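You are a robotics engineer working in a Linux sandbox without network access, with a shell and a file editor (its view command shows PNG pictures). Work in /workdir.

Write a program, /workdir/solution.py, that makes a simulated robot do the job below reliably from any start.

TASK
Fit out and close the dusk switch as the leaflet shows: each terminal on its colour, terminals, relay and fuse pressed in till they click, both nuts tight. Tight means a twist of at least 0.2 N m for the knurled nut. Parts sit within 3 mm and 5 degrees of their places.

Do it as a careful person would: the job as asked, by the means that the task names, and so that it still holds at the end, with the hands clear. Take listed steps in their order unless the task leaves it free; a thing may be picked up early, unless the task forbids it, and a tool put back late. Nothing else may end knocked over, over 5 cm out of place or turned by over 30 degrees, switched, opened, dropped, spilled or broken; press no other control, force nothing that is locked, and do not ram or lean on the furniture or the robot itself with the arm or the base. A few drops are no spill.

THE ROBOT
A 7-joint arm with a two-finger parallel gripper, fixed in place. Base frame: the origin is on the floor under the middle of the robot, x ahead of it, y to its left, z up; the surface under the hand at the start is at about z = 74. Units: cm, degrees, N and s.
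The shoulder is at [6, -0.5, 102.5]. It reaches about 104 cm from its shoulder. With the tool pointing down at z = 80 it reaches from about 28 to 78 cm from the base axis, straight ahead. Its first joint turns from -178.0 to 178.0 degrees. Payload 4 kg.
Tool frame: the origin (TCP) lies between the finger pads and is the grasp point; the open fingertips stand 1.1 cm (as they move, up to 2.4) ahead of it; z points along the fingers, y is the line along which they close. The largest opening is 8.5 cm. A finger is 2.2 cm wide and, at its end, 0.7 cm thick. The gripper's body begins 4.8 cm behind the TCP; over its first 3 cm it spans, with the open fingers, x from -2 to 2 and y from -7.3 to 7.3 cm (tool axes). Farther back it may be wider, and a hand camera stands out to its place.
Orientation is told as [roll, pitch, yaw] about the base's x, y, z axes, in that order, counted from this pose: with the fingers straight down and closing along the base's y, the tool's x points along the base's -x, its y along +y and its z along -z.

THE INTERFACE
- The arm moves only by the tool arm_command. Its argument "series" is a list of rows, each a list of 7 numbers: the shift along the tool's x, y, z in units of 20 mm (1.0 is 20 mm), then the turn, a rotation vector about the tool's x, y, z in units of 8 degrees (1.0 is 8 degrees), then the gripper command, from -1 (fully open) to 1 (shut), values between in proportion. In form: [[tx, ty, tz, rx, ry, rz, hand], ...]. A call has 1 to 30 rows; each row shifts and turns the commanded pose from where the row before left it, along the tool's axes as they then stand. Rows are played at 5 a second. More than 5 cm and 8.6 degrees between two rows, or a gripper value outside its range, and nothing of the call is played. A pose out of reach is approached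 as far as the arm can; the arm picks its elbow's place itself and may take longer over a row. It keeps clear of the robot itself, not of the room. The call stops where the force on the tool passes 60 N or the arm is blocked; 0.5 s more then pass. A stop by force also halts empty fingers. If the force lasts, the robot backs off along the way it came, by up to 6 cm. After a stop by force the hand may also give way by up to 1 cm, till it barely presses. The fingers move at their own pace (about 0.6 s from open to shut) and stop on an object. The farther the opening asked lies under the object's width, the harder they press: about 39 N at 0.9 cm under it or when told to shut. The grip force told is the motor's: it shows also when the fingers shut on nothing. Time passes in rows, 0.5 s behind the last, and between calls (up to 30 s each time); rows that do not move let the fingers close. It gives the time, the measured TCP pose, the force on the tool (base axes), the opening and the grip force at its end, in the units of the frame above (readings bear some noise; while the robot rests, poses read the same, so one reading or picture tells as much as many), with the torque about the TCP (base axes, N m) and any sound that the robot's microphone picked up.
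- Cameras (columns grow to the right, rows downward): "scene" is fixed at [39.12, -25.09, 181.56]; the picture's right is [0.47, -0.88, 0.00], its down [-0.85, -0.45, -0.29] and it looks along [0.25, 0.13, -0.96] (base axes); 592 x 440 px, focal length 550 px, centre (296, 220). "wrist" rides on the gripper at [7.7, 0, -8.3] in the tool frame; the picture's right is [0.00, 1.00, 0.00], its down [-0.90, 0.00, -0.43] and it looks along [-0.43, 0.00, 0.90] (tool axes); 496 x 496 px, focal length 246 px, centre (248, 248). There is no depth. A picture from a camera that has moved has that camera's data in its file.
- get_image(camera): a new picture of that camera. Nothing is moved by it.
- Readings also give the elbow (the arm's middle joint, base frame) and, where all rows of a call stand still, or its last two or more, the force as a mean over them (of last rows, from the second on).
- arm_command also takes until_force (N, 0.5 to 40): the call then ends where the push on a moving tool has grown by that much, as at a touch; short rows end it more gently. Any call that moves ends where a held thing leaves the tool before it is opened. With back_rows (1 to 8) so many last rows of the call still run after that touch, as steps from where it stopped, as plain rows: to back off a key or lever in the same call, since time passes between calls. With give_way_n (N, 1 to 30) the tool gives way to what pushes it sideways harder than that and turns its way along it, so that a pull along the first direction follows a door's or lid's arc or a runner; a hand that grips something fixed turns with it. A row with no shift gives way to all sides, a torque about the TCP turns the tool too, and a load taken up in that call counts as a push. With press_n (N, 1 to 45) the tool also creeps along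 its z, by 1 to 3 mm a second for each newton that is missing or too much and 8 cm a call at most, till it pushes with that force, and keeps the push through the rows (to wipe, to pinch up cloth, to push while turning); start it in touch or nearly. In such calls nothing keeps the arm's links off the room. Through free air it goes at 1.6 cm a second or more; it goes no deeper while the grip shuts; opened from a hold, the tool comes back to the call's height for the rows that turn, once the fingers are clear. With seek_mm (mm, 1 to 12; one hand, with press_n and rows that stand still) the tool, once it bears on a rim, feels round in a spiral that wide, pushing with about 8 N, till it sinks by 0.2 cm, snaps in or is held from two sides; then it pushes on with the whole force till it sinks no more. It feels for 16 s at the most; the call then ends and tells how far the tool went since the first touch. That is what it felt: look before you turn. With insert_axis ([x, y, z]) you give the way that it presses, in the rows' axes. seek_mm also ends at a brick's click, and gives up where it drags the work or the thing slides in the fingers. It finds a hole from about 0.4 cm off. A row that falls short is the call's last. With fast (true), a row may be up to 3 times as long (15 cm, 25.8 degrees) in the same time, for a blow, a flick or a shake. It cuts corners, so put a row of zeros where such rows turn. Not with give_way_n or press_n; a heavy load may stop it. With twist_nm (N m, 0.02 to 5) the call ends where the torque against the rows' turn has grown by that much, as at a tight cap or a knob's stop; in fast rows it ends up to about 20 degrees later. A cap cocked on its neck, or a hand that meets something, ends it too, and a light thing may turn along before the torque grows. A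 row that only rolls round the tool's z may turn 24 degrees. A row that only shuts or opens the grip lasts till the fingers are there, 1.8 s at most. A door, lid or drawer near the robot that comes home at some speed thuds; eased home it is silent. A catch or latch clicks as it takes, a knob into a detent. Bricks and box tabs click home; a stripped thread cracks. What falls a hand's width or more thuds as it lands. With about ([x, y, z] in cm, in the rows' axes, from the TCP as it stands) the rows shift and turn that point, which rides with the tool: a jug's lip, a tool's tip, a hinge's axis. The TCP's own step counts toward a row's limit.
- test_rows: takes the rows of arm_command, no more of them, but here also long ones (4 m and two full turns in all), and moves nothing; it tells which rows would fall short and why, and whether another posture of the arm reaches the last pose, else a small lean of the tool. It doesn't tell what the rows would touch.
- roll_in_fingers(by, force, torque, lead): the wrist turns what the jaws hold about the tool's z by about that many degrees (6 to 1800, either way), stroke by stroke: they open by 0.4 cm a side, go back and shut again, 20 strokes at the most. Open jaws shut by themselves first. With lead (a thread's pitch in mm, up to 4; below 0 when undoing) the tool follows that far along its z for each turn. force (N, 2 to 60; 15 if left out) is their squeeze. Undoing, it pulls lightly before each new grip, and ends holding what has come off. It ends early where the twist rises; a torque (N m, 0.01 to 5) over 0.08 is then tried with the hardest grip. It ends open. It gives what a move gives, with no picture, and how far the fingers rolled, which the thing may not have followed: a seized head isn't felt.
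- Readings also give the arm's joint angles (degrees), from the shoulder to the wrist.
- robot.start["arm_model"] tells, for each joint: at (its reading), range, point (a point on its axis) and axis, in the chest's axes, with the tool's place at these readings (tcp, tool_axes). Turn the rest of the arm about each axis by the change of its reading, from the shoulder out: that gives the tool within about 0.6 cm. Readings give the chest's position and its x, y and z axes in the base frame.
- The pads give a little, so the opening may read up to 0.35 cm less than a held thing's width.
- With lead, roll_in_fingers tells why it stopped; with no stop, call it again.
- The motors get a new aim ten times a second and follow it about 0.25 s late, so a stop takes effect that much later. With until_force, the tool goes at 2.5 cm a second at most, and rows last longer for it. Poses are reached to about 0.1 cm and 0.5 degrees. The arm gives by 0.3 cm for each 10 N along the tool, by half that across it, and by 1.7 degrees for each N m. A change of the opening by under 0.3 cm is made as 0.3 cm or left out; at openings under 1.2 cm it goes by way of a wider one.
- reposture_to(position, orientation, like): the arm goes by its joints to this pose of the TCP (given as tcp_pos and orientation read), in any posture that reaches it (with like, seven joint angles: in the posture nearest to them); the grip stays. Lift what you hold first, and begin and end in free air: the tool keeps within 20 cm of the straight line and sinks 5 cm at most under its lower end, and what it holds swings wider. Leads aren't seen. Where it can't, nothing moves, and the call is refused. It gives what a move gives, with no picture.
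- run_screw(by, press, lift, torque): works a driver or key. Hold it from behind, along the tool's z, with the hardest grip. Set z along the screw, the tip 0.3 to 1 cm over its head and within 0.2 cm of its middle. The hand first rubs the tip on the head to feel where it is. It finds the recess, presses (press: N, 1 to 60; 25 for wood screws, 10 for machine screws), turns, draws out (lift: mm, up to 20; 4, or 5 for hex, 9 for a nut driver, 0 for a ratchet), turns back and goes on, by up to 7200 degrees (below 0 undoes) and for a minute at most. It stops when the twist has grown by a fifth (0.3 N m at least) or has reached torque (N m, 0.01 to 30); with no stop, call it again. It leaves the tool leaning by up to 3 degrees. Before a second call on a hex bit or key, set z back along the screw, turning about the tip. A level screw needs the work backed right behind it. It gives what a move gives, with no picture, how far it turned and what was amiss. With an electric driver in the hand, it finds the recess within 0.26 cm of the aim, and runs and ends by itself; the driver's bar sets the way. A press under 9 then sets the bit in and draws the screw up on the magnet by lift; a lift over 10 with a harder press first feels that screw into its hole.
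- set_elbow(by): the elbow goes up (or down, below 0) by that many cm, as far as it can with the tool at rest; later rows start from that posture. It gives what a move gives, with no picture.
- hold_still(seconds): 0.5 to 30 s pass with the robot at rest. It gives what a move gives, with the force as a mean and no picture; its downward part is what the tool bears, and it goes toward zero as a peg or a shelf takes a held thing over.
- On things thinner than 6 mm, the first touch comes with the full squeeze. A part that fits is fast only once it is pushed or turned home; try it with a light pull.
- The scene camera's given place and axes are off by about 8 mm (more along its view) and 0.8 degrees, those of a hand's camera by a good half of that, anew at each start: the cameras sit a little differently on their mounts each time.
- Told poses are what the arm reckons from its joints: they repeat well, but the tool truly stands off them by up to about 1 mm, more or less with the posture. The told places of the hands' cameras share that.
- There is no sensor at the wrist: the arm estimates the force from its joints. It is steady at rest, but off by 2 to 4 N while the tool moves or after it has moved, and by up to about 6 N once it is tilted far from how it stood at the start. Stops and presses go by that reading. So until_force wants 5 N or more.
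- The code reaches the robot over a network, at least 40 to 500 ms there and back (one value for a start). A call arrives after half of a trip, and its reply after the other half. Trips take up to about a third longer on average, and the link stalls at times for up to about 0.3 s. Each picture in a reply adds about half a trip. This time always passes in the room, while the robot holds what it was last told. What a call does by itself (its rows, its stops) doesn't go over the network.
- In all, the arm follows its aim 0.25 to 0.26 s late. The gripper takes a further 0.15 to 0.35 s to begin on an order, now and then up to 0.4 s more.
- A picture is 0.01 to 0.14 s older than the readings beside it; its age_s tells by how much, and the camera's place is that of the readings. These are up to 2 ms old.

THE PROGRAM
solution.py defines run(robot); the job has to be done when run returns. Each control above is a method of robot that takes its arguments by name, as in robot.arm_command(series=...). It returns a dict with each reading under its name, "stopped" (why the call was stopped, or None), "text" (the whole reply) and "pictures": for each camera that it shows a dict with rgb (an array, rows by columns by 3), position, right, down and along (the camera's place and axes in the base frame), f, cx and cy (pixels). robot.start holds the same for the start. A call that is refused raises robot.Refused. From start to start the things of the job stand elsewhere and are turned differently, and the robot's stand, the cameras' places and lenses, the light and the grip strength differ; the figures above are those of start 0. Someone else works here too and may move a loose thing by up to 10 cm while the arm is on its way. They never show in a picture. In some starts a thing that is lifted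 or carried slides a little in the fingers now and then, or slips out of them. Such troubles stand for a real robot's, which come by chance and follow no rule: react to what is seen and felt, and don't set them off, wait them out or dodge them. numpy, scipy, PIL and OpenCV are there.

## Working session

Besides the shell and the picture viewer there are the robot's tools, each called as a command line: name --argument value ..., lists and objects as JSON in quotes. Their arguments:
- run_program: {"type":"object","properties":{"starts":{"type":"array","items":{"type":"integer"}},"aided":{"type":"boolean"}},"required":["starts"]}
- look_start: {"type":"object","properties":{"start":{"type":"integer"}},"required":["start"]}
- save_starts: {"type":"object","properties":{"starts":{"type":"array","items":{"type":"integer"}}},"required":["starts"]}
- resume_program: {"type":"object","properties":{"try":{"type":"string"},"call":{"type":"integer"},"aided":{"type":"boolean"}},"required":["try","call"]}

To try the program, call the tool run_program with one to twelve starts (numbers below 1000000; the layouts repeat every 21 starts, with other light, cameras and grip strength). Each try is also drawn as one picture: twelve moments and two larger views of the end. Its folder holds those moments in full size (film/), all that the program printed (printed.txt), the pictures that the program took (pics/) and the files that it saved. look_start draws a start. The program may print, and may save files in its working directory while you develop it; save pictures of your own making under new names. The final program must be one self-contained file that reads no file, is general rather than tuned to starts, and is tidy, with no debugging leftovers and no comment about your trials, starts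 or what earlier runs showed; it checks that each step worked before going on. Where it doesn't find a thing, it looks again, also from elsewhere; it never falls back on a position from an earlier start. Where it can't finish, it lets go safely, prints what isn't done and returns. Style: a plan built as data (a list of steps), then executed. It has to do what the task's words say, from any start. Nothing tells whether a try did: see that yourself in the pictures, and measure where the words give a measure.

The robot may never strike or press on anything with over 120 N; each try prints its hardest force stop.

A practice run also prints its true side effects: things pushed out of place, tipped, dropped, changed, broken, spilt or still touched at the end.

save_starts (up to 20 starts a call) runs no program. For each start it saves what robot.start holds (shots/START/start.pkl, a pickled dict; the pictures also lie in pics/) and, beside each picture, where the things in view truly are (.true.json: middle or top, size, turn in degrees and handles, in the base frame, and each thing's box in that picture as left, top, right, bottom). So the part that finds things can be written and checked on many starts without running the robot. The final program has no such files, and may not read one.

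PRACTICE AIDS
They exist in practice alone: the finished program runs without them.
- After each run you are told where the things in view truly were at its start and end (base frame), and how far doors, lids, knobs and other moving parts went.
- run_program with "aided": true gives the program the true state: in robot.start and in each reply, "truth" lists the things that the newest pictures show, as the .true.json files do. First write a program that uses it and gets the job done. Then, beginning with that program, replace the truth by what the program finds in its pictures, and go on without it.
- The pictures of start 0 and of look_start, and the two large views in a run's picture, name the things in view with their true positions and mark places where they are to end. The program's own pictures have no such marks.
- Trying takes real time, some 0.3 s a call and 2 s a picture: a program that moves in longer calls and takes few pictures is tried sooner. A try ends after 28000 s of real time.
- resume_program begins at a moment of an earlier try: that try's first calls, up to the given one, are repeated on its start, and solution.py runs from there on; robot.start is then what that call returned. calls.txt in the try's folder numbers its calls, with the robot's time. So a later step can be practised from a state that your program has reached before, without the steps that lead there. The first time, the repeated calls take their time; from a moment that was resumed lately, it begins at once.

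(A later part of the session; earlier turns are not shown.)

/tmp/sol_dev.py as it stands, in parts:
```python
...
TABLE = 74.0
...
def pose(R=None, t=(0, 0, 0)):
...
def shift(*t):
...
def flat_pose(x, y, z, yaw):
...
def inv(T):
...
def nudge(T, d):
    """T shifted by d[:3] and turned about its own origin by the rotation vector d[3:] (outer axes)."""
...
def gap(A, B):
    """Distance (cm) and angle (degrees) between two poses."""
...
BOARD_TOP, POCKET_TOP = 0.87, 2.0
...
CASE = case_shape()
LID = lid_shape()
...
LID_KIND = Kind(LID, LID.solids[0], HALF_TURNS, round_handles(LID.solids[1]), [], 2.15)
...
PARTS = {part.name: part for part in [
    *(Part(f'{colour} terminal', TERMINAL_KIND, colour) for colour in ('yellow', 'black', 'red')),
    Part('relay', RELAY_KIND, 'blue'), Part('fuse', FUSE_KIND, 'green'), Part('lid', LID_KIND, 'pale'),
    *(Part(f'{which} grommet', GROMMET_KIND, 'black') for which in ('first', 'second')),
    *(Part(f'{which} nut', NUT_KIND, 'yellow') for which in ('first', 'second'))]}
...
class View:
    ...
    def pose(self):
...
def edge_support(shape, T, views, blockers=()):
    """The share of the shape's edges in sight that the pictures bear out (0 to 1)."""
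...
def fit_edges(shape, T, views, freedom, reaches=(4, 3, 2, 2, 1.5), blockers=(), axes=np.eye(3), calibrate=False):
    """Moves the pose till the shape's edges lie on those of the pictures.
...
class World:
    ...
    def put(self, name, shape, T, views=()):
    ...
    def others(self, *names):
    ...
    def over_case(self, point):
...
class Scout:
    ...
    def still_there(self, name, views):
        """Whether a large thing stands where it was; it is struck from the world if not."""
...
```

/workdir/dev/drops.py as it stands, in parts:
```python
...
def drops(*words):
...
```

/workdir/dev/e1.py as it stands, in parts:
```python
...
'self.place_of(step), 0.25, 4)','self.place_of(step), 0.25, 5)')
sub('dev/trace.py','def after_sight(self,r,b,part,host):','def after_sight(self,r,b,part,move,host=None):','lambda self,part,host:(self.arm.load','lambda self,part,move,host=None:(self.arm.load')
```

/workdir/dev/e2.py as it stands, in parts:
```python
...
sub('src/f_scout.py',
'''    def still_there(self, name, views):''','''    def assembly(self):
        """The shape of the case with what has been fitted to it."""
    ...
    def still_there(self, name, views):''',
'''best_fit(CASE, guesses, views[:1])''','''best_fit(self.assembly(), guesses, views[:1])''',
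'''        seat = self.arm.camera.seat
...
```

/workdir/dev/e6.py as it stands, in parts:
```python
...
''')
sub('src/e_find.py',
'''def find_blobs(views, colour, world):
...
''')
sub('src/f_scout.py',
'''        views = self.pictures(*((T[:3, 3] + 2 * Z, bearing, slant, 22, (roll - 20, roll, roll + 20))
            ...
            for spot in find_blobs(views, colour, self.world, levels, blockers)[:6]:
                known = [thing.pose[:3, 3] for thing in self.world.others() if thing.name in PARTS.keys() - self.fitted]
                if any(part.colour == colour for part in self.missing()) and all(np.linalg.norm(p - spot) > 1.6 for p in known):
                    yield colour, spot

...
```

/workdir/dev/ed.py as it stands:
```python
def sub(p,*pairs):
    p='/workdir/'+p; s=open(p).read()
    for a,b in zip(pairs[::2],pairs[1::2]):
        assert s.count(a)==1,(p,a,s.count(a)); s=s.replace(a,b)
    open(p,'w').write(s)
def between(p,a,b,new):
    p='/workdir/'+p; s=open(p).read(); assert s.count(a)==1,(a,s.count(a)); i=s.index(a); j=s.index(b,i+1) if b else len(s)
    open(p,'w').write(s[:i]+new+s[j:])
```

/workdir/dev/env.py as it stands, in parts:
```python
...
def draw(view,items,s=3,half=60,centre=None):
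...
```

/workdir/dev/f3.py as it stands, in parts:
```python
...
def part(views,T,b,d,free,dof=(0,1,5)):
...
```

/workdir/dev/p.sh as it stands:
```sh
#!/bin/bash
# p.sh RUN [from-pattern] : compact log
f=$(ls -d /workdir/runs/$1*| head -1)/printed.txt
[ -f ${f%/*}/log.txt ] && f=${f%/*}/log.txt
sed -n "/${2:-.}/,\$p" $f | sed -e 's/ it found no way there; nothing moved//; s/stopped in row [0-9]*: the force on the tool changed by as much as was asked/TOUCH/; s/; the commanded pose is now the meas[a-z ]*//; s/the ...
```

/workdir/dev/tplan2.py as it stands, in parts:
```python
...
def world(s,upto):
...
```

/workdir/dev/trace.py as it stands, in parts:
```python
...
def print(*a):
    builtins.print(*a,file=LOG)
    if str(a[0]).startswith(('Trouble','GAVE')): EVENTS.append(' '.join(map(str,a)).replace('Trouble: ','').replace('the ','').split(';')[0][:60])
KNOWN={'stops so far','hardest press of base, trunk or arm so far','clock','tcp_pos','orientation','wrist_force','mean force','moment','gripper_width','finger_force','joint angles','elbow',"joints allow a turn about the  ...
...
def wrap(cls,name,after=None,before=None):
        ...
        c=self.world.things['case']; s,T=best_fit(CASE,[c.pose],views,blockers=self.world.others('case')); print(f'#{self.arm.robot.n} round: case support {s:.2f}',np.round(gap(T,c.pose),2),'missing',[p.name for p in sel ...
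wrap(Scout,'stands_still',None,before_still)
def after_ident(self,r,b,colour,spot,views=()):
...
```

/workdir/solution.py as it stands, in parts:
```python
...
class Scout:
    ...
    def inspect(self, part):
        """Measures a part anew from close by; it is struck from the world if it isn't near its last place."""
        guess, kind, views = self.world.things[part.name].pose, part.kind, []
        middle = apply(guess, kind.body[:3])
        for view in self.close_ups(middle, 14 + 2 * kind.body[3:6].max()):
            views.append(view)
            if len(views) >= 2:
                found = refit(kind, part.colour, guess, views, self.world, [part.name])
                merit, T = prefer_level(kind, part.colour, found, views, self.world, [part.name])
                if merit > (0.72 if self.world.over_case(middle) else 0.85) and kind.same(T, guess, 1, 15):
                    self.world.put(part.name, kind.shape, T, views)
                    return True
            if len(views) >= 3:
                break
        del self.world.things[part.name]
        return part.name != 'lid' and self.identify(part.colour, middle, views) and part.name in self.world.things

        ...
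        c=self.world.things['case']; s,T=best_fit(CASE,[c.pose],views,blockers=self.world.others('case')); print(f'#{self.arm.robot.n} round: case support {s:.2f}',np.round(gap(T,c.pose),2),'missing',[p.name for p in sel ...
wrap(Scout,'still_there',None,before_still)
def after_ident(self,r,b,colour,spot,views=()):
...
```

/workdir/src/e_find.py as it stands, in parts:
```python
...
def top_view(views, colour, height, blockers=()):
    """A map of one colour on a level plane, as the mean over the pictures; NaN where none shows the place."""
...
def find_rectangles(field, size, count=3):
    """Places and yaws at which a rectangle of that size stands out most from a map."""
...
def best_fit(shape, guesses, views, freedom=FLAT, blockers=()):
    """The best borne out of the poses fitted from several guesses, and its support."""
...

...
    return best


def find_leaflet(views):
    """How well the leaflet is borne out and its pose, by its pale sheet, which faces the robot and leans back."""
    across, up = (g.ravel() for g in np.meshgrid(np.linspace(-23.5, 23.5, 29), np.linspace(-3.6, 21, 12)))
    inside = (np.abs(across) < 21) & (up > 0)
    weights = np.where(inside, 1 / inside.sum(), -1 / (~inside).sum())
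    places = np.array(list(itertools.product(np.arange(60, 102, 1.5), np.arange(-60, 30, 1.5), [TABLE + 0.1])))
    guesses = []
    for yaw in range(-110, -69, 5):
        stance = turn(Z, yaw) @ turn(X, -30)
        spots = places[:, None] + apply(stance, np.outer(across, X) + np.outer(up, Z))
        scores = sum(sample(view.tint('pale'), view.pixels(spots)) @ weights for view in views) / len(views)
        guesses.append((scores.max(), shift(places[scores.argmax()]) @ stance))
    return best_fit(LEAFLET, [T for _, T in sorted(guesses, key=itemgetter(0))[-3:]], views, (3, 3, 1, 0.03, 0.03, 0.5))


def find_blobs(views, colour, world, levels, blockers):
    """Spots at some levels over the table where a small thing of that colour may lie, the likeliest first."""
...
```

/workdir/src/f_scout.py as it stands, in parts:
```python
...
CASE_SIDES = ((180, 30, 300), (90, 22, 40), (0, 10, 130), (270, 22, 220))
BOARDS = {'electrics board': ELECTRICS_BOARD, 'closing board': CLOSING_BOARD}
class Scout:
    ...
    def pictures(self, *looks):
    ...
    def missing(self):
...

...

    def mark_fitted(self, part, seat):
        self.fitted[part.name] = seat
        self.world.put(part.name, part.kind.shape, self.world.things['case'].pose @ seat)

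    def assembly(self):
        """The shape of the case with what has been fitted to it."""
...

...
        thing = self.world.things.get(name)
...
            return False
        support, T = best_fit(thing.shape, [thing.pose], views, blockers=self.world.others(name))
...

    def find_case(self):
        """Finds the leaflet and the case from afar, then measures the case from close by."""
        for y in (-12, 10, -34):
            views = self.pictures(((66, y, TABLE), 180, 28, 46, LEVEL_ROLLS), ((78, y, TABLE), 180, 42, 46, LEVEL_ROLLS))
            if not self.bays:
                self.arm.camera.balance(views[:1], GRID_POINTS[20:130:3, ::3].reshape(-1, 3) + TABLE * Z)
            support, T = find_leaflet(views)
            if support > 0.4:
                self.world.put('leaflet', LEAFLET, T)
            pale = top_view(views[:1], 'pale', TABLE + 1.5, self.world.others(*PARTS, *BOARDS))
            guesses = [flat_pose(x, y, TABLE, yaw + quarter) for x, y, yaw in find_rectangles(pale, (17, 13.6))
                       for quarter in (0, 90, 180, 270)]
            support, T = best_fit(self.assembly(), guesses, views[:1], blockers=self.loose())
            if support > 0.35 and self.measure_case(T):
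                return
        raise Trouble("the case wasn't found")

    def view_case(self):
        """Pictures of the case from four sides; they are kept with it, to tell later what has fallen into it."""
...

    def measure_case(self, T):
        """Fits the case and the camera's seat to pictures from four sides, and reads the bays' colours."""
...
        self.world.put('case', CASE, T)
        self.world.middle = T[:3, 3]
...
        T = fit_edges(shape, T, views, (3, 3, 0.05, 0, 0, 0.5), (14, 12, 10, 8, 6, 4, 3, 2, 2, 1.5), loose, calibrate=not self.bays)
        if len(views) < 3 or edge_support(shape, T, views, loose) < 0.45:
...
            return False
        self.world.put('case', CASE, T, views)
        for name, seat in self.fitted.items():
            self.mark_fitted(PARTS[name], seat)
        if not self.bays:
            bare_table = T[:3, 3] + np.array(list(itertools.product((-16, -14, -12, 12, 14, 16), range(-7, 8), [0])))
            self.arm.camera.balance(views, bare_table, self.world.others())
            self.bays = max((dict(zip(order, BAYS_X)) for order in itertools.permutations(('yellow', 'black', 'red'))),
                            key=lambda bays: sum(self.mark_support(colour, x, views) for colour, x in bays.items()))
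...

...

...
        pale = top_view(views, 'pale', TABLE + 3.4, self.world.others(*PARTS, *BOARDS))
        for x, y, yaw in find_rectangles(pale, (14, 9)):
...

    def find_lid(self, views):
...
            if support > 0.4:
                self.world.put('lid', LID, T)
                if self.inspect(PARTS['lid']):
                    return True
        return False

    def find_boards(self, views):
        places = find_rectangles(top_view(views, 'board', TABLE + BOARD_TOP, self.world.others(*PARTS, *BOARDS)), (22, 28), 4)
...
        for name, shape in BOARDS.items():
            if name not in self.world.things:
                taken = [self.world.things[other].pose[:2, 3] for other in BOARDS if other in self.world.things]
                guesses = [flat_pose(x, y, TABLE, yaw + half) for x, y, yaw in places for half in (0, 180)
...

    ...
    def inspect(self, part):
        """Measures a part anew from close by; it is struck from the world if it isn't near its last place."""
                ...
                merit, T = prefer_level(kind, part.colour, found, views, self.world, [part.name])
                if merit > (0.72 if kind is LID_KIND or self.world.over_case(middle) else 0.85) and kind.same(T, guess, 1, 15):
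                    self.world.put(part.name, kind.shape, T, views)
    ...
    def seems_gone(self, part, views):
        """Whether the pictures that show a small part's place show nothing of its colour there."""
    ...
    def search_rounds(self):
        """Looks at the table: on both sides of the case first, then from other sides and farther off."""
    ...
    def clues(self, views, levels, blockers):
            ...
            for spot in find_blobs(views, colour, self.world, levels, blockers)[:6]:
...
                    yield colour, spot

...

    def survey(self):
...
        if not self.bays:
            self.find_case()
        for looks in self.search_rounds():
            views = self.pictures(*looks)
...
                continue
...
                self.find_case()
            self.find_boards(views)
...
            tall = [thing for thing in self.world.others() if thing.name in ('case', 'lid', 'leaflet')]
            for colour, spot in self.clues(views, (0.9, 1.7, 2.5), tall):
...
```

```bash
cd /workdir/dev; cat > e_.py <<'EOF'
from ed import *
sub('src/e_find.py','def find_leaflet(views):','''def fit_lid(collars, views):
    """How well the lid is borne out and its pose, with its collar at one of some spots; it may lie askew."""
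    rng, freedom, collar = np.random.default_rng(0), (2, 2, 2, 0.3, 0.3, 0.5), shift(0, 0, 4)
    best = best_fit(LID, [flat_pose(x, y, TABLE + height, yaw) for x, y, _ in collars for height in (1.5, 4.7)
                          for yaw in range(0, 180, 20)], views, freedom)
    for _ in range(60):
        if 0 < best[0] < 0.6:
            guess = nudge(best[1] @ collar, rng.normal(size=6) * (0.5, 0.5, 1, 0.2, 0.2, 0.3)) @ inv(collar)
            best = max(best, best_fit(LID, [guess], views, freedom), key=itemgetter(0))
    return best


def find_leaflet(views):''')
between('src/f_scout.py','    def still_there(','    def find_case(','''    def stands_still(self, name, views):
        """Whether the pictures show a large thing where it was."""
        thing = self.world.things.get(name)
        if not thing:
            return False
        support, T = best_fit(thing.shape, [thing.pose], views, blockers=self.world.others(name))
        return support > 0.35 and np.less(gap(T, thing.pose), (0.8, 3)).all()

''')
between('src/f_scout.py','    def measure_case(',"        self.world.put('case', CASE, T, views)",'''    def measure_case(self, T):
        """Fits the case and the camera's seat to pictures from four sides, and reads the bays' colours."""
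        earlier = dict(self.world.things), self.world.middle, self.arm.camera.seat
        self.world.put('case', CASE, T)
        self.world.middle = T[:3, 3]
        views, shape, lid = self.view_case(), self.assembly(), self.world.others(*self.world.things.keys() - {'lid'} | self.fitted.keys())
        T = fit_edges(shape, T, views, (3, 3, 0.05, 0, 0, 0.5), (14, 12, 10, 8, 6, 4, 3, 2, 2, 1.5), lid, calibrate=not self.bays)
        if len(views) < 3 or edge_support(shape, T, views, lid) < 0.45:
            self.world.things, self.world.middle, self.arm.camera.seat = earlier
            return False
''')
sub('src/f_scout.py',"views, shape, lid = self.view_case(), self.assembly(), self.world.others(*self.world.things.keys() - {'lid'} | self.fitted.keys())","views, shape, loose = self.view_case(), self.assembly(), self.loose()",
"1.5), lid, calibrate","1.5), loose, calibrate","T, views, lid) < 0.45","T, views, loose) < 0.45",
"best_fit(self.assembly(), guesses, views[:1])","best_fit(self.assembly(), guesses, views[:1], blockers=self.loose())",
"    def mark_fitted(","""    def loose(self):
        return [thing for thing in self.world.others(*self.fitted) if thing.name in PARTS]

    def mark_fitted(""",
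"""                known = [thing.pose[:3, 3] for thing in self.world.others() if thing.name in PARTS.keys() - self.fitted]
                if any(part.colour == colour for part in self.missing()) and all(np.linalg.norm(p - spot) > 1.6 for p in known):
""","""                if (any(part.colour == colour for part in self.missing())
                        and all(np.linalg.norm(thing.pose[:3, 3] - spot) > 1.6 for thing in self.loose())):
""",
"(0.72 if self.world.over_case(middle) else 0.85)","(0.72 if kind is LID_KIND or self.world.over_case(middle) else 0.85)")
between('src/f_scout.py','    def find_lid(','    def find_boards(','''    def lid_sightings(self, views):
        """Fits of the lid: lying flat, by its pale top; then anyhow, by its dark collar, also on the case."""
        pale = top_view(views, 'pale', TABLE + 3.4, self.world.others(*PARTS, *BOARDS))
        for x, y, yaw in find_rectangles(pale, (14, 9)):
            yield best_fit(LID, [flat_pose(x, y, TABLE + z, yaw) for z in (0, BOARD_TOP)], views, (3, 3, 0.5, 0.02, 0.02, 0.5))
        yield fit_lid(find_blobs(views, 'black', self.world, range(2, 9), ())[:8], views)
        views = self.pictures(*((self.world.middle + 4 * Z, bearing, slant, 30) for bearing, slant, _ in CASE_SIDES))
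        collars = find_blobs(views, 'black', self.world, range(4, 9), ())
        yield fit_lid([spot for spot in collars if np.linalg.norm(spot - self.world.middle) < 17][:8], views)

    def find_lid(self, views):
        self.world.things.pop('lid', None)
        for support, T in self.lid_sightings(views):
            if support > 0.4:
                self.world.put('lid', LID, T)
                if self.inspect(PARTS['lid']):
                    return True
        return False

''')
sub('src/f_scout.py',"""        for name, shape in BOARDS.items():
            if name not in self.world.things:
""","""        for name in BOARDS:
            if not self.stands_still(name, views):
                self.world.things.pop(name, None)
        for name, shape in BOARDS.items():
            if name not in self.world.things:
""")
between('src/f_scout.py','    def survey(',"            tall = [",'''    def survey(self):
        """Makes sure that the world knows where everything is; the hand stays high till the lid is found."""
        if not self.bays:
            self.find_case()
        for looks in self.search_rounds():
            views = self.pictures(*looks)
            if not ('lid' in self.fitted or self.stands_still('lid', views) or self.find_lid(views)):
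                continue
            if not self.stands_still('case', views):
                self.find_case()
            self.find_boards(views)
            for thing in self.loose():
                if thing.name != 'lid' and self.seems_gone(PARTS[thing.name], views):
                    self.inspect(PARTS[thing.name])
''')
sub('dev/trace.py',"wrap(Scout,'still_there'","wrap(Scout,'stands_still'")
EOF
python3 e_.py; grep -n "still_there" ../src/* ; for r in ../runs/023_*; do echo $r; grep -E "Trouble|GAVE|^DROP" $r/log.txt | cut -c1-110 | sed 's/Trouble: //' | grep -v "^DROP [a-z ]*$" | tr '\n' '|'; echo; done
```

```text
../runs/023_start0
the arm didn't arrive: the held thing left the tool; the commanded pose is now the measured one|DROP red terminal incase [-4.06 -2.86  3.04] tilt 0|DROP yellow terminal incase [0.06 0.03 3.04] tilt 90|DROP relay incase [ 4.07 -0.6   3.83] tilt 90|DROP fuse incase [ 4.74 -3.34  3.23] tilt 17|DROP second grommet incase [-10.01   0.7    0.93] tilt 180|DROP lid incase [-6.81  0.11  3.36] tilt 180|the lid isn't where it was|the lid isn't where it was|the lid isn't where it was|GAVE UP lid|DROP first nut incase [-2.41  8.45  0.66] tilt 0|the arm didn't arrive: None|the first nut isn't in its place|the arm didn't arrive: None|GAVE UP first nut|the second nut isn't where it was|the second nut isn't where it was|the arm didn't arrive: the force on the tool passed its limit at 60 N (the readings are from after th|the second nut isn't held as it should be|GAVE UP second nut|
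../runs/023_start10
DROP relay incase [3.63 8.85 1.12] tilt 90|DROP lid incase [6.75 0.03 3.02] tilt 0|the lid isn't where it was|the lid isn't where it was|the lid isn't where it was|GAVE UP lid|the arm fell short of a pose|the arm didn't arrive: the force on the tool passed its limit at 60 N (the readings are from after th|the case isn't where it was|the case isn't where it was|GAVE UP first nut|DROP second nut incase [  8.65 -14.17   1.34] tilt 90|the case isn't where it was|the case isn't where it was|the case isn't where it was|GAVE UP second nut|
../runs/023_start12
DROP black terminal incase [-1.34  1.48  3.94] tilt 0|DROP relay incase [2.38 1.48 3.86] tilt 90|DROP second grommet incase [-11.79  -0.34   1.18] tilt 90|DROP lid incase [-1.75 -0.36  6.68] tilt 0|the lid isn't where it was|the lid isn't where it was|the lid isn't where it was|GAVE UP lid|the case isn't where it was|the case isn't where it was|the case isn't where it was|DROP second nut incase [-2.55 -5.73  7.57] tilt 0|the case wasn't found|the case wasn't found|the case wasn't found|GAVE UP second nut|    with contextlib.suppress(Trouble): job.hand.recover(); job.scout.view_case()|
../runs/023_start13
DROP red terminal incase [-1.64 -9.6   0.62] tilt 90|DROP yellow terminal incase [-15.52  10.4    0.62] tilt 90|DROP relay incase [3.41 0.84 4.69] tilt 0|DROP second grommet incase [-5.38 -9.08  1.01] tilt 180|DROP lid incase [-6.81 -0.09  3.05] tilt 0|the lid isn't where it was|the lid isn't where it was|the lid isn't where it was|GAVE UP lid|the arm fell short of a pose|the case isn't where it was|the first nut doesn't enter its place|there is no place to put the first nut down|GAVE UP first nut|the second nut isn't in its place|the second nut doesn't enter its place|the second nut doesn't enter its place|the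 second nut doesn't enter its place|GAVE UP second nut|
../runs/023_start16
DROP red terminal incase [-5.66 -0.34  3.15] tilt 0|DROP yellow terminal incase [-0.05  2.72  3.14] tilt 71|DROP second grommet incase [-5.16 -2.88  2.84] tilt 90|DROP first nut incase [-5.27  2.75  7.53] tilt 180|the first nut can't be turned upright|the first nut can't be turned upright|the first nut can't be turned upright|GAVE UP first nut|DROP second nut incase [ -3.98 -22.72   0.83] tilt 180|the second nut can't be turned upright|the second nut can't be turned upright|the second nut can't be turned upright|GAVE UP second nut|
../runs/023_start19
DROP red terminal incase [-10.38  -4.43   0.64] tilt 90|DROP yellow terminal incase [3.6  2.07 4.13] tilt 90|DROP fuse incase [ 2.27 -1.26  3.26] tilt 91|there is no way to grip the fuse|there is no way to grip the fuse|there is no way to grip the fuse|GAVE UP fuse|DROP first grommet incase [12.69 -0.29  0.66] tilt 90|DROP lid incase [-6.79  0.08  3.06] tilt 0|the lid isn't where it was|the lid isn't where it was|the lid isn't where it was|GAVE UP lid|the case isn't where it was|the first nut doesn't enter its place|the case isn't where it was|the case isn't where it was|GAVE UP first nut|the case isn't where it was|the second nut isn't where it was|the second nut isn't where it was|the second nut isn't where it was|GAVE UP second nut|
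../runs/023_start2
DROP yellow terminal incase [2.07 1.92 3.48] tilt 90|DROP relay incase [ 2.62 13.28  1.35] tilt 96|the fuse can't be turned upright|DROP fuse incase [ 2.77 -0.78  3.28] tilt 180|DROP second grommet incase [-19.24  -1.48   0.67] tilt 90|DROP lid incase [-6.83  0.05  3.08] tilt 0|the lid isn't where it was|the lid isn't where it was|the lid isn't where it was|GAVE UP lid|the second nut doesn't enter its place|there is no place to put the second nut down|there is no place to put the second nut down|there is no place to put the second nut down|GAVE UP second nut|
../runs/023_start3
DROP yellow terminal incase [-0.32 -2.12  3.72] tilt 107|DROP first grommet incase [18.17 -0.15  0.73] tilt 90|DROP lid incase [0.07 0.06 6.85] tilt 0|the case wasn't found|the case wasn't found|the case wasn't found|GAVE UP lid|    with contextlib.suppress(Trouble): job.hand.recover(); job.scout.view_case()|
../runs/023_start5
DROP black terminal incase [-1.24  2.04  3.73] tilt 123|the black terminal isn't where it was|the black terminal isn't where it was|the black terminal isn't where it was|GAVE UP black terminal|DROP red terminal incase [-1.24  2.04  3.73] tilt 121|DROP yellow terminal incase [-1.68 -2.88  2.94] tilt 90|DROP relay incase [5.19 1.07 3.82] tilt 89|the case isn't where it was|the case isn't where it was|DROP fuse incase [ 2.6  -0.37  3.03] tilt 90|there is no way to grip the fuse|there is no way to grip the fuse|there is no way to grip the fuse|GAVE UP fuse|DROP first grommet incase [ 5.13 -5.86  2.23] tilt 90|the first grommet isn't in its place|the first grommet isn't in its place|the first grommet isn't in its place|GAVE UP first grommet|the case isn't where it was|the second grommet isn't in its place|the second grommet isn't in its place|the second grommet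 isn't in its place|GAVE UP second grommet|DROP lid incase [-6.87  0.28  3.06] tilt 0|the lid isn't where it was|the lid isn't where it was|the lid isn't where it was|GAVE UP lid|DROP first nut incase [1.41 1.87 7.56] tilt 180|the first nut isn't where it was|the first nut isn't where it was|the first nut isn't where it was|GAVE UP first nut|the case isn't where it was|the case isn't where it was|the case isn't where it was|the case isn't where it was|GAVE UP second nut|
../runs/023_start7
DROP red terminal incase [-15.67  -1.63   1.56] tilt 32|DROP yellow terminal incase [-0.93 -0.53 10.94] tilt 0|DROP first grommet incase [20.85 -3.9   1.25] tilt 90|DROP second grommet incase [-15.09  -0.98   1.02] tilt 56|DROP second nut incase [-2.03 -2.65  7.8 ] tilt 1|
```

```bash
cd /workdir; W=165 dev/p.sh 023_start5 "DROP relay" | grep -v "^ #" | sed -n '1,100p' | cut -c1-150
```

```text
DROP relay incase [5.19 1.07 3.82] tilt 89
Trouble: DROP relay
#1486 round: case support 0.86 [0.35 0.09] missing ['relay']
#1501 identify blue [58.4 -8.8 77.2] relay lean89 true[-0. -0. 0.04] tilt89
#1507 inspect relay m1.00/2 d[-0.04 -0.02 0.] lean89.3 incase[5.2 1.57 3.79] yaw4.0 true[0.03 0.02 0.04] tilt89
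plan relay at[58.35 -8.73 77.77] lean89 w4.1/5.0/4.7 tilt 10>10 goal[45. -16.34 75.41] lean89 PINCH 4s
#1537 identify blue [45.01 -16.35 75.43] relay lean90 true[-0.05 -0.01 -0.01] tilt90
#1537 inspect relay m1.10/4 d[0.2 0.04 -0.32] lean90.0 true[-0.05 -0.01 -0.01] tilt90
plan relay at[45.22 -16.31 75.11] lean90 w2.6/3.8/3.8 tilt 25>65 goal[45. -16.34 76.38] lean0 0s
#1550 sight relay d[0.03 0. 0.] ry0.5 e0.77 true[0. 0.06 0.] tilt90/89
#1555 sight relay d[-0.01 0.01 0.] ry-0.4 e0.78 true[0.03 0.01 -0.01] tilt0/1
#1569 inspect relay m1.12/2 d[0.05 -0.01 -0.05] lean0.0 true[-0.05 -0.02 0.02] tilt0
plan relay at[45.05 -16.38 76.38] lean0 w2.2/3.4/3.4 tilt 0>0 goal[60.2 -7.55 78.16] lean0 FINAL 0s
#1583 sight relay d[-0.03 -0.02 0.] ry-0.3 e0.80 true[0.07 0. 0.09] tilt0/0
#1586 sight relay d[-0.09 -0. -0.] ry0.5 e0.68 true[-0.1 -0. 0.05] tilt0/0 host d[0.03 -0.04 -0.] -0.1 e0.44
#1589 sight relay d[0.02 0.02 0.] ry0.3 e0.70 true[-0.05 0.05 -0.01] tilt0/0 host d[-0.03 0.09 -0.01] 0.3 e0.49
#1595 sight relay d[0.01 0. 0.] ry0.6 e0.75 true[-0.01 0.08 0.04] tilt0/1 host d[-0.03 0.01 -0.] 0.4 e0.43
Trouble: the case isn't where it was
#1620 round: case support 0.89 [0.42 0.47] missing []
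#1626 inspect relay m1.13/2 d[0.08 -0.03 0.] lean0.0 true[-0.07 0.01 0.04] tilt0
plan relay at[42.07 -22.41 76.36] lean0 w2.2/3.4/3.4 tilt 0>0 goal[60.2 -7.5 78.14] lean0 FINAL 0s
#1639 sight relay d[-0.01 -0.02 0.] ry-0.9 e0.71 true[-0.01 -0.01 -0.02] tilt0/1
#1642 sight relay d[-0.07 -0. 0.] ry0.7 e0.83 true[-0.02 0.04 -0.05] tilt1/1 host d[0.01 -0.02 -0.] -0.2 e0.46
#1646 sight relay d[-0.01 -0. 0.] ry0.3 e0.82 true[-0.02 0.08 -0.01] tilt1/1 host d[0.01 -0.01 0.01] -0.1 e0.52
Trouble: the case isn't where it was
#1670 round: case support 0.87 [0.38 0.17] missing []
#1676 inspect relay m1.14/2 d[0.07 -0.02 -0.02] lean0.0 true[-0.03 0.07 0.02] tilt0
plan relay at[42.13 -22.37 76.38] lean0 w2.2/3.4/3.4 tilt 0>0 goal[60.2 -7.53 78.15] lean0 FINAL 0s
#1687 sight relay d[-0.01 -0.01 0.] ry-1.0 e0.77 true[-0. -0.02 -0.04] tilt0/1
#1690 sight relay d[-0.05 0.01 0.] ry0.7 e0.69 true[-0. 0.07 -0.] tilt1/1 host d[-0.02 0.02 -0.] 0.2 e0.49
#1695 sight relay d[-0.03 -0.02 0.] ry0.6 e0.81 true[0. 0.05 0.03] tilt0/1 host d[0.03 -0.03 0.01] -0.2 e0.48
#1701 sight relay d[0.01 0. -0.] ry-0.2 e0.76 true[-0.1 0.01 0.03] tilt1/1 host d[0.01 0.04 -0.01] 0.1 e0.41
 goal tool [60.1 -7.54 80.31]
== relay #1713 clock 3924 cpu 216
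#1732 inspect fuse m1.20/2 d[-0.01 -0.01 -0.] lean90.0 true[-0.06 0.09 -0.1] tilt90
plan fuse at[65.47 24.35 75.4] lean90 w2.9/4.1/4.1 tilt 0>0 goal[42. 22.66 74.42] lean90 1s
#1743 sight fuse d[0.03 0. 0.01] ry2.0 e0.77 true[-0.03 0.03 -0.11] tilt90/92
#1747 sight fuse d[0.01 -0. 0.01] ry2.2 e0.82 true[0.04 0. -0.09] tilt88/92
#1760 inspect fuse m1.20/2 d[0.06 -0.02 -0.09] lean90.0 true[-0. 0.02 -0.09] tilt90
plan fuse at[42.05 22.61 74.49] lean90 w2.9/4.1/4.1 tilt 60>30 goal[73.06 21.68 77.08] lean0 1s
#1772 sight fuse d[0. 0.01 0.] ry-0.1 e0.81 true[-0.05 -0.06 -0.06] tilt90/90
#1776 sight fuse d[-0.04 -0.03 -0.] ry-1.1 e0.93 true[-0.11 0.04 -0.06] tilt0/1 host d[-0.03 -0.01 -0.] 0.0 e0.92
#1779 sight fuse d[-0.01 -0.01 -0.] ry-0.2 e0.93 true[-0.12 0.07 -0.03] tilt1/0 host d[0. -0.01 0.02] 0.0 e0.88
#1785 sight fuse d[0.02 -0.03 0.] ry-0.0 e0.93 true[-0.05 0.04 0.02] tilt1/0 host d[0.01 -0.02 -0.] 0.0 e0.90
#1791 sight fuse d[-0. 0.02 0.] ry-0.1 e0.92 true[-0.1 0.08 0.02] tilt1/1 host d[-0.01 0.01 -0.01] 0.0 e0.88
#1797 sight fuse d[-0.02 0.01 -0.] ry0.1 e0.93 true[-0.1 0.02 -0.03] tilt2/0 host d[-0.01 0.02 0.01] -0.0 e0.87
 goal tool [71.21 21.03 79.23]
#1810 inspect fuse m1.19/2 d[-0.02 -0.01 -0.01] lean0.0 true[-0.1 0.08 -0.03] tilt0
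plan fuse at[73. 21.72 77.14] lean0 w2.9/4.1/4.1 tilt 0>0 goal[58.31 -4.34 77.85] lean0 FINAL 1s
#1827 sight fuse d[-0.01 -0.01 0.] ry-1.3 e0.87 true[-0.05 -0.01 0.03] tilt0/1
DROP fuse incase [2.6 -0.37 3.03] tilt 90
Trouble: DROP fuse
#1872 round: case support 0.87 [0.39 0.09] missing ['fuse']
#1887 identify green [59.2 -6. 77.2] fuse lean90 true[-0.03 0.04 -0.01] tilt90
#1894 inspect fuse m0.89/2 d[-0.01 -0. 0.01] lean90.0 incase[3.1 -0.23 3.05] yaw57.6 true[-0.02 0.03 -0.02] tilt90
Trouble: there is no way to grip the fuse
#1908 round: case support 0.87 [0.4 0.18] missing []
#1915 inspect fuse m0.89/2 d[0.01 -0. -0.] lean90.0 incase[3.1 -0.22 3.05] yaw-25.0 true[-0.03 0.04 -0.01] tilt90
Trouble: there is no way to grip the fuse
#1929 round: case support 0.89 [0.41 0.19] missing []
#1936 inspect fuse m0.86/2 d[-0. -0. 0.04] lean90.0 incase[3.1 -0.22 3.09] yaw-39.6 true[-0.03 0.04 -0.05] tilt90
Trouble: there is no way to grip the fuse
GAVE UP fuse
#1957 inspect first grommet m1.06/2 d[-0.01 -0.01 0.02] lean0.0 true[0. 0.06 -0.] tilt0
plan first grommet at[69.9 -22.26 75.9] lean0 w1.3/2.5/1.9 tilt 0>0 goal[56.2 -8.18 76.92] lean0 FINAL 1s
#1968 sight first grommet d[-0.04 0.03 -0.] ry-0.0 e0.77 true[-0.02 0.05 -0.02] tilt0/0
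DROP first grommet incase [5.13 -5.86 2.23] tilt 90
Trouble: DROP first grommet
#2014 round: case support 0.86 [0.41 0.2] missing ['first grommet']
#2023 identify black [27.6 6.8 74.9] no
#2033 identify black [84.4 15.2 75.7] no
#2043 identify black [83.6 -24.4 76.5] no
#2053 identify black [31.6 31.6 75.7] no
#2063 identify black [83.6 -20.4 76.5] no
#2078 identify black [54.8 -2.4 76.4] first grommet lean90 true[-0.06 0.01 -0.01] tilt90
#2085 inspect first grommet m1.01/2 d[-0. -0.04 -0.02] lean90.0 incase[5.11 -5.79 2.22] yaw-0.4 true[-0.05 0.05 0.01] tilt90
plan first grommet at[54.65 -2.35 76.19] lean90 w1.3/2.5/2.5 tilt 60>30 goal[48. 7.66 74.98] lean0 1s
#2098 sight first grommet d[-0.01 -0.02 0.] ry0.6 e0.84 true[0.01 0.1 0.04] tilt90/91
#2103 sight first grommet d[0.01 -0.02 0.] ry0.2 e0.73 true[0.01 0.02 -0.04] tilt1/1
#2117 inspect first grommet m1.19/2 d[-0.01 -0.05 -0.] lean0.0 true[-0.04 0.09 0.01] tilt0
plan first grommet at[47.94 7.61 74.99] lean0 w1.3/2.5/1.9 tilt 0>0 goal[56.2 -8.18 76.92] lean0 FINAL 1s
#2129 sight first grommet d[-0.01 -0.03 0.] ry-0.1 e0.69 true[-0.02 0.04 0.02] tilt0/0
#2132 sight first grommet d[-0.03 0.01 0.] ry0.1 e0.72 true[-0.02 -0.04 0.04] tilt0/0 host d[-0.03 -0.02 0.01] -0.2 e0.53
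#2136 sight first grommet d[0.03 0.03 0.] ry-0.1 e0.71 true[0.01 0.06 -0.02] tilt0/0 host d[-0.03 -0.02 -0.] 0.1 e0.43
#2142 sight first grommet d[-0.04 -0.04 -0.] ry0.2 e0.68 true[0.04 0.03 -0.05] tilt0/1 host d[0.05 0.03 0.01] -0.3 e0.42
 goal tool [56.2 -8.28 78.58]
#2170 identify black [56.11 -8.12 78.59] no
#2170 inspect first grommet GONE from [56.11 -8.12 78.59]
Trouble: the first grommet isn't in its place
#2184 round: case support 0.84 [0.39 0.17] missing ['first grommet']
#2203 identify black [56. -11.6 75.7] no
#2215 identify black [84.4 -24.4 75.7] no
#2224 identify black [84.4 14.8 75.7] no
#2233 identify black [27.6 6.8 74.9] no
#2242 identify black [28.8 -43.2 76.5] no
#2257 identify black [56.4 -8.4 78.] first grommet lean44 true[-0. 0.04 -0.04] tilt45
#2264 inspect first grommet m1.01/2 d[-0.02 -0.01 0.01] lean44.2 incase[6.85 0.3 4.16] yaw0.2 true[0.02 0.05 -0.04] tilt45
plan first grommet at[56.28 -8.45 78.14] lean44 w1.3/2.5/2.5 tilt 6>50 goal[45. -16.34 74.98] lean0 1s
#2278 sight first grommet d[-0.01 -0. 0.] ry1.0 e0.75 true[0.03 0.03 0.04] tilt42/44
#2282 sight first grommet d[-0. 0.01 0.] ry0.8 e0.67 true[0.01 0.02 -0.01] tilt2/1
```

```bash
cd /workdir/dev; cat > t_.py <<'EOF'
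from drops import *
rows=[]
for d in drops('fuse','black'):
    print(d['tag'],d['part'],d['true']['centre'],d['true']['tilt'],len(d['close']))
    c=np.array(d['true']['centre'])
    rows.append(np.hstack([draw(v,[],s=2.5,half=60,centre=c) for v in (d['close']+d['now'])[:6]]))
cv2.imwrite('/tmp/m.png',np.vstack(rows)[...,::-1])
EOF
python3 t_.py
```

```text
023/0 fuse [54.3, -15.0, 77.3] 17 4
023/12 black terminal [66.9, -16.9, 78.0] 0 4
023/19 fuse [57.4, -34.2, 77.2] 91 4
023/2 fuse [69.5, -6.9, 77.2] 180 4
023/5 black terminal [64.1, -5.8, 77.7] 123 4
023/5 fuse [59.6, -5.7, 77.0] 90 4
```

View /tmp/m.png

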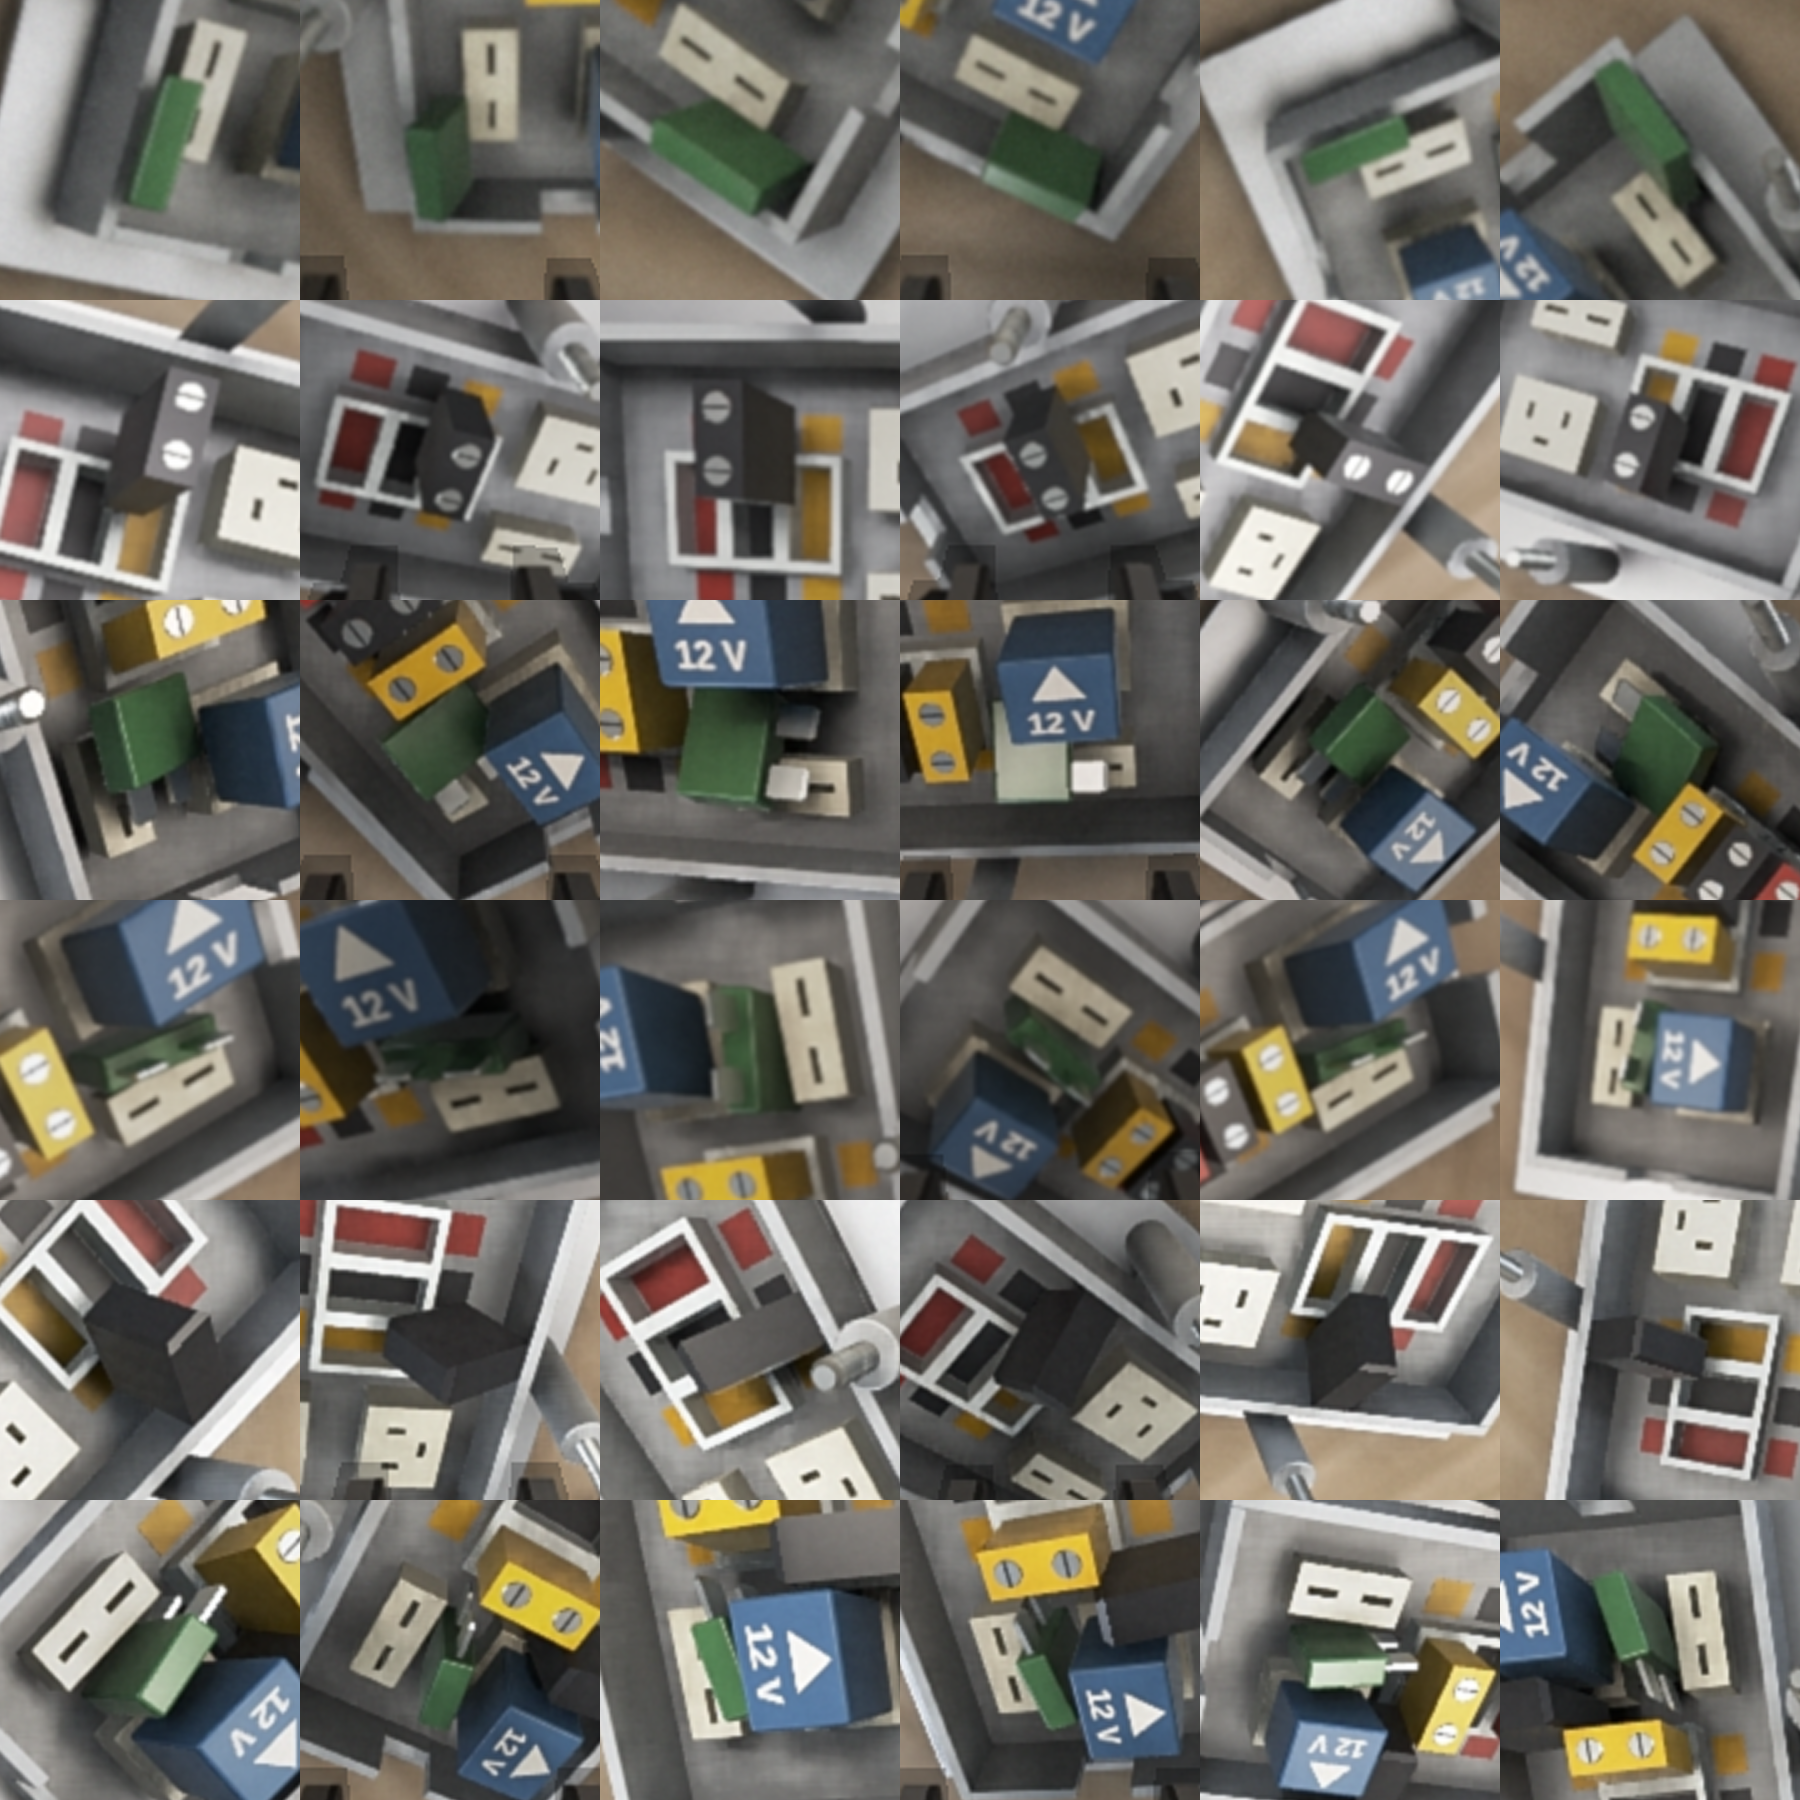

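```bash
cd /workdir; W=200 dev/p.sh 023_start5 | grep -E "host d|round|Trouble|==|GAVE" | sed -e 's/ d\[.*host/ host/' | head -50 | cut -c1-120; ls runs/023_start5/ov_159*; for r in runs/021_* runs/023_*; do echo $r $(grep -o "host d.* e[0-9.]*$" $r/log.txt | sed 's/.* e//' | sort -n | awk '{a[NR]=$1} END{print a[1],a[int(NR/10)+1],a[int(NR/2)]}'); done
```

```text
#37 round: case support 0.89 [0.04 0.07] missing all
== survey #125 clock 278 cpu 17
Trouble: DROP blackT
#226 round: case support 0.87 [0.03 0.09] missing ['blackT']
#273 round: case support 0.88 [0.03 0.03] missing ['blackT']
#353 round: case support 0.81 [0.04 0.06] missing ['blackT']
Trouble: the blackT isn't where it was
#414 round: case support 0.84 [0.05 0.08] missing ['blackT']
#462 round: case support 0.86 [0.02 0.05] missing ['blackT']
#532 round: case support 0.83 [0.04 0.07] missing ['blackT']
Trouble: the blackT isn't where it was
#593 round: case support 0.87 [0.03 0.03] missing ['blackT']
#641 round: case support 0.86 [0.03 0.01] missing ['blackT']
#722 round: case support 0.81 [0.04 0.02] missing ['blackT']
Trouble: the blackT isn't where it was
GAVE UP blackT
Trouble: DROP redT
#911 round: case support 0.87 [0.05 0.17] missing ['redT']
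#1040 sight redT host d[-0.02 -0. -0.01] 0.0 e0.89
#1043 sight redT host d[-0.03 -0. 0.] 0.0 e0.82
#1049 sight redT host d[0.03 -0.02 -0.] -0.0 e0.82
== redT #1071 clock 2657 cpu 177
Trouble: DROP yellowT
#1213 round: case support 0.84 [0.06 0.2] missing ['yellowT']
#1305 sight yellowT host d[0.02 0.03 0.01] -0.0 e0.84
#1311 sight yellowT host d[0. -0. 0.01] -0.0 e0.85
#1317 sight yellowT host d[0.01 -0.02 -0.01] -0.6 e0.57
#1323 sight yellowT host d[-0.03 0. 0.01] -0.0 e0.57
#1335 sight yellowT host d[0.01 -0.01 0.] 0.1 e0.60
#1341 sight yellowT host d[0.03 0.01 0.] -0.0 e0.56
== yellowT #1350 clock 3194 cpu 196
Trouble: DROP relay
#1486 round: case support 0.86 [0.35 0.09] missing ['relay']
#1586 sight relay host d[0.03 -0.04 -0.] -0.1 e0.44
#1589 sight relay host d[-0.03 0.09 -0.01] 0.3 e0.49
#1595 sight relay host d[-0.03 0.01 -0.] 0.4 e0.43
Trouble: the case isn't where it was
#1620 round: case support 0.89 [0.42 0.47] missing []
#1642 sight relay host d[0.01 -0.02 -0.] -0.2 e0.46
#1646 sight relay host d[0.01 -0.01 0.01] -0.1 e0.52
Trouble: the case isn't where it was
#1670 round: case support 0.87 [0.38 0.17] missing []
#1690 sight relay host d[-0.02 0.02 -0.] 0.2 e0.49
#1695 sight relay host d[0.03 -0.03 0.01] -0.2 e0.48
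#1701 sight relay host d[0.01 0.04 -0.01] 0.1 e0.41
== relay #1713 clock 3924 cpu 216
#1776 sight fuse host d[-0.03 -0.01 -0.] 0.0 e0.92
#1779 sight fuse host d[0. -0.01 0.02] 0.0 e0.88
#1785 sight fuse host d[0.01 -0.02 -0.] 0.0 e0.90
#1791 sight fuse host d[-0.01 0.01 -0.01] 0.0 e0.88
runs/023_start5/ov_1595.png
runs/021_start0 0.83 0.83 0.85
runs/021_start10
runs/021_start11 0.74 0.79 0.85
runs/021_start12 0.64 0.81 0.87
runs/021_start13 0.76 0.77 0.85
runs/021_start14 0.72 0.81 0.87
runs/021_start15 0.78 0.81 0.85
runs/021_start16 0.76 0.79 0.85
runs/021_start17 0.75 0.76 0.83
runs/021_start18 0.77 0.79 0.85
runs/021_start19 0.80 0.82 0.86
runs/021_start3 0.72 0.77 0.84
runs/023_start0 0.65 0.70 0.79
runs/023_start10 0.41 0.77 0.85
runs/023_start12 0.40 0.42 0.86
runs/023_start13 0.40 0.47 0.69
runs/023_start16 0.78 0.82 0.86
runs/023_start19 0.40 0.41 0.77
runs/023_start2 0.61 0.64 0.80
runs/023_start3 0.73 0.79 0.81
runs/023_start5 0.40 0.41 0.49
runs/023_start7 0.81 0.82 0.86
```

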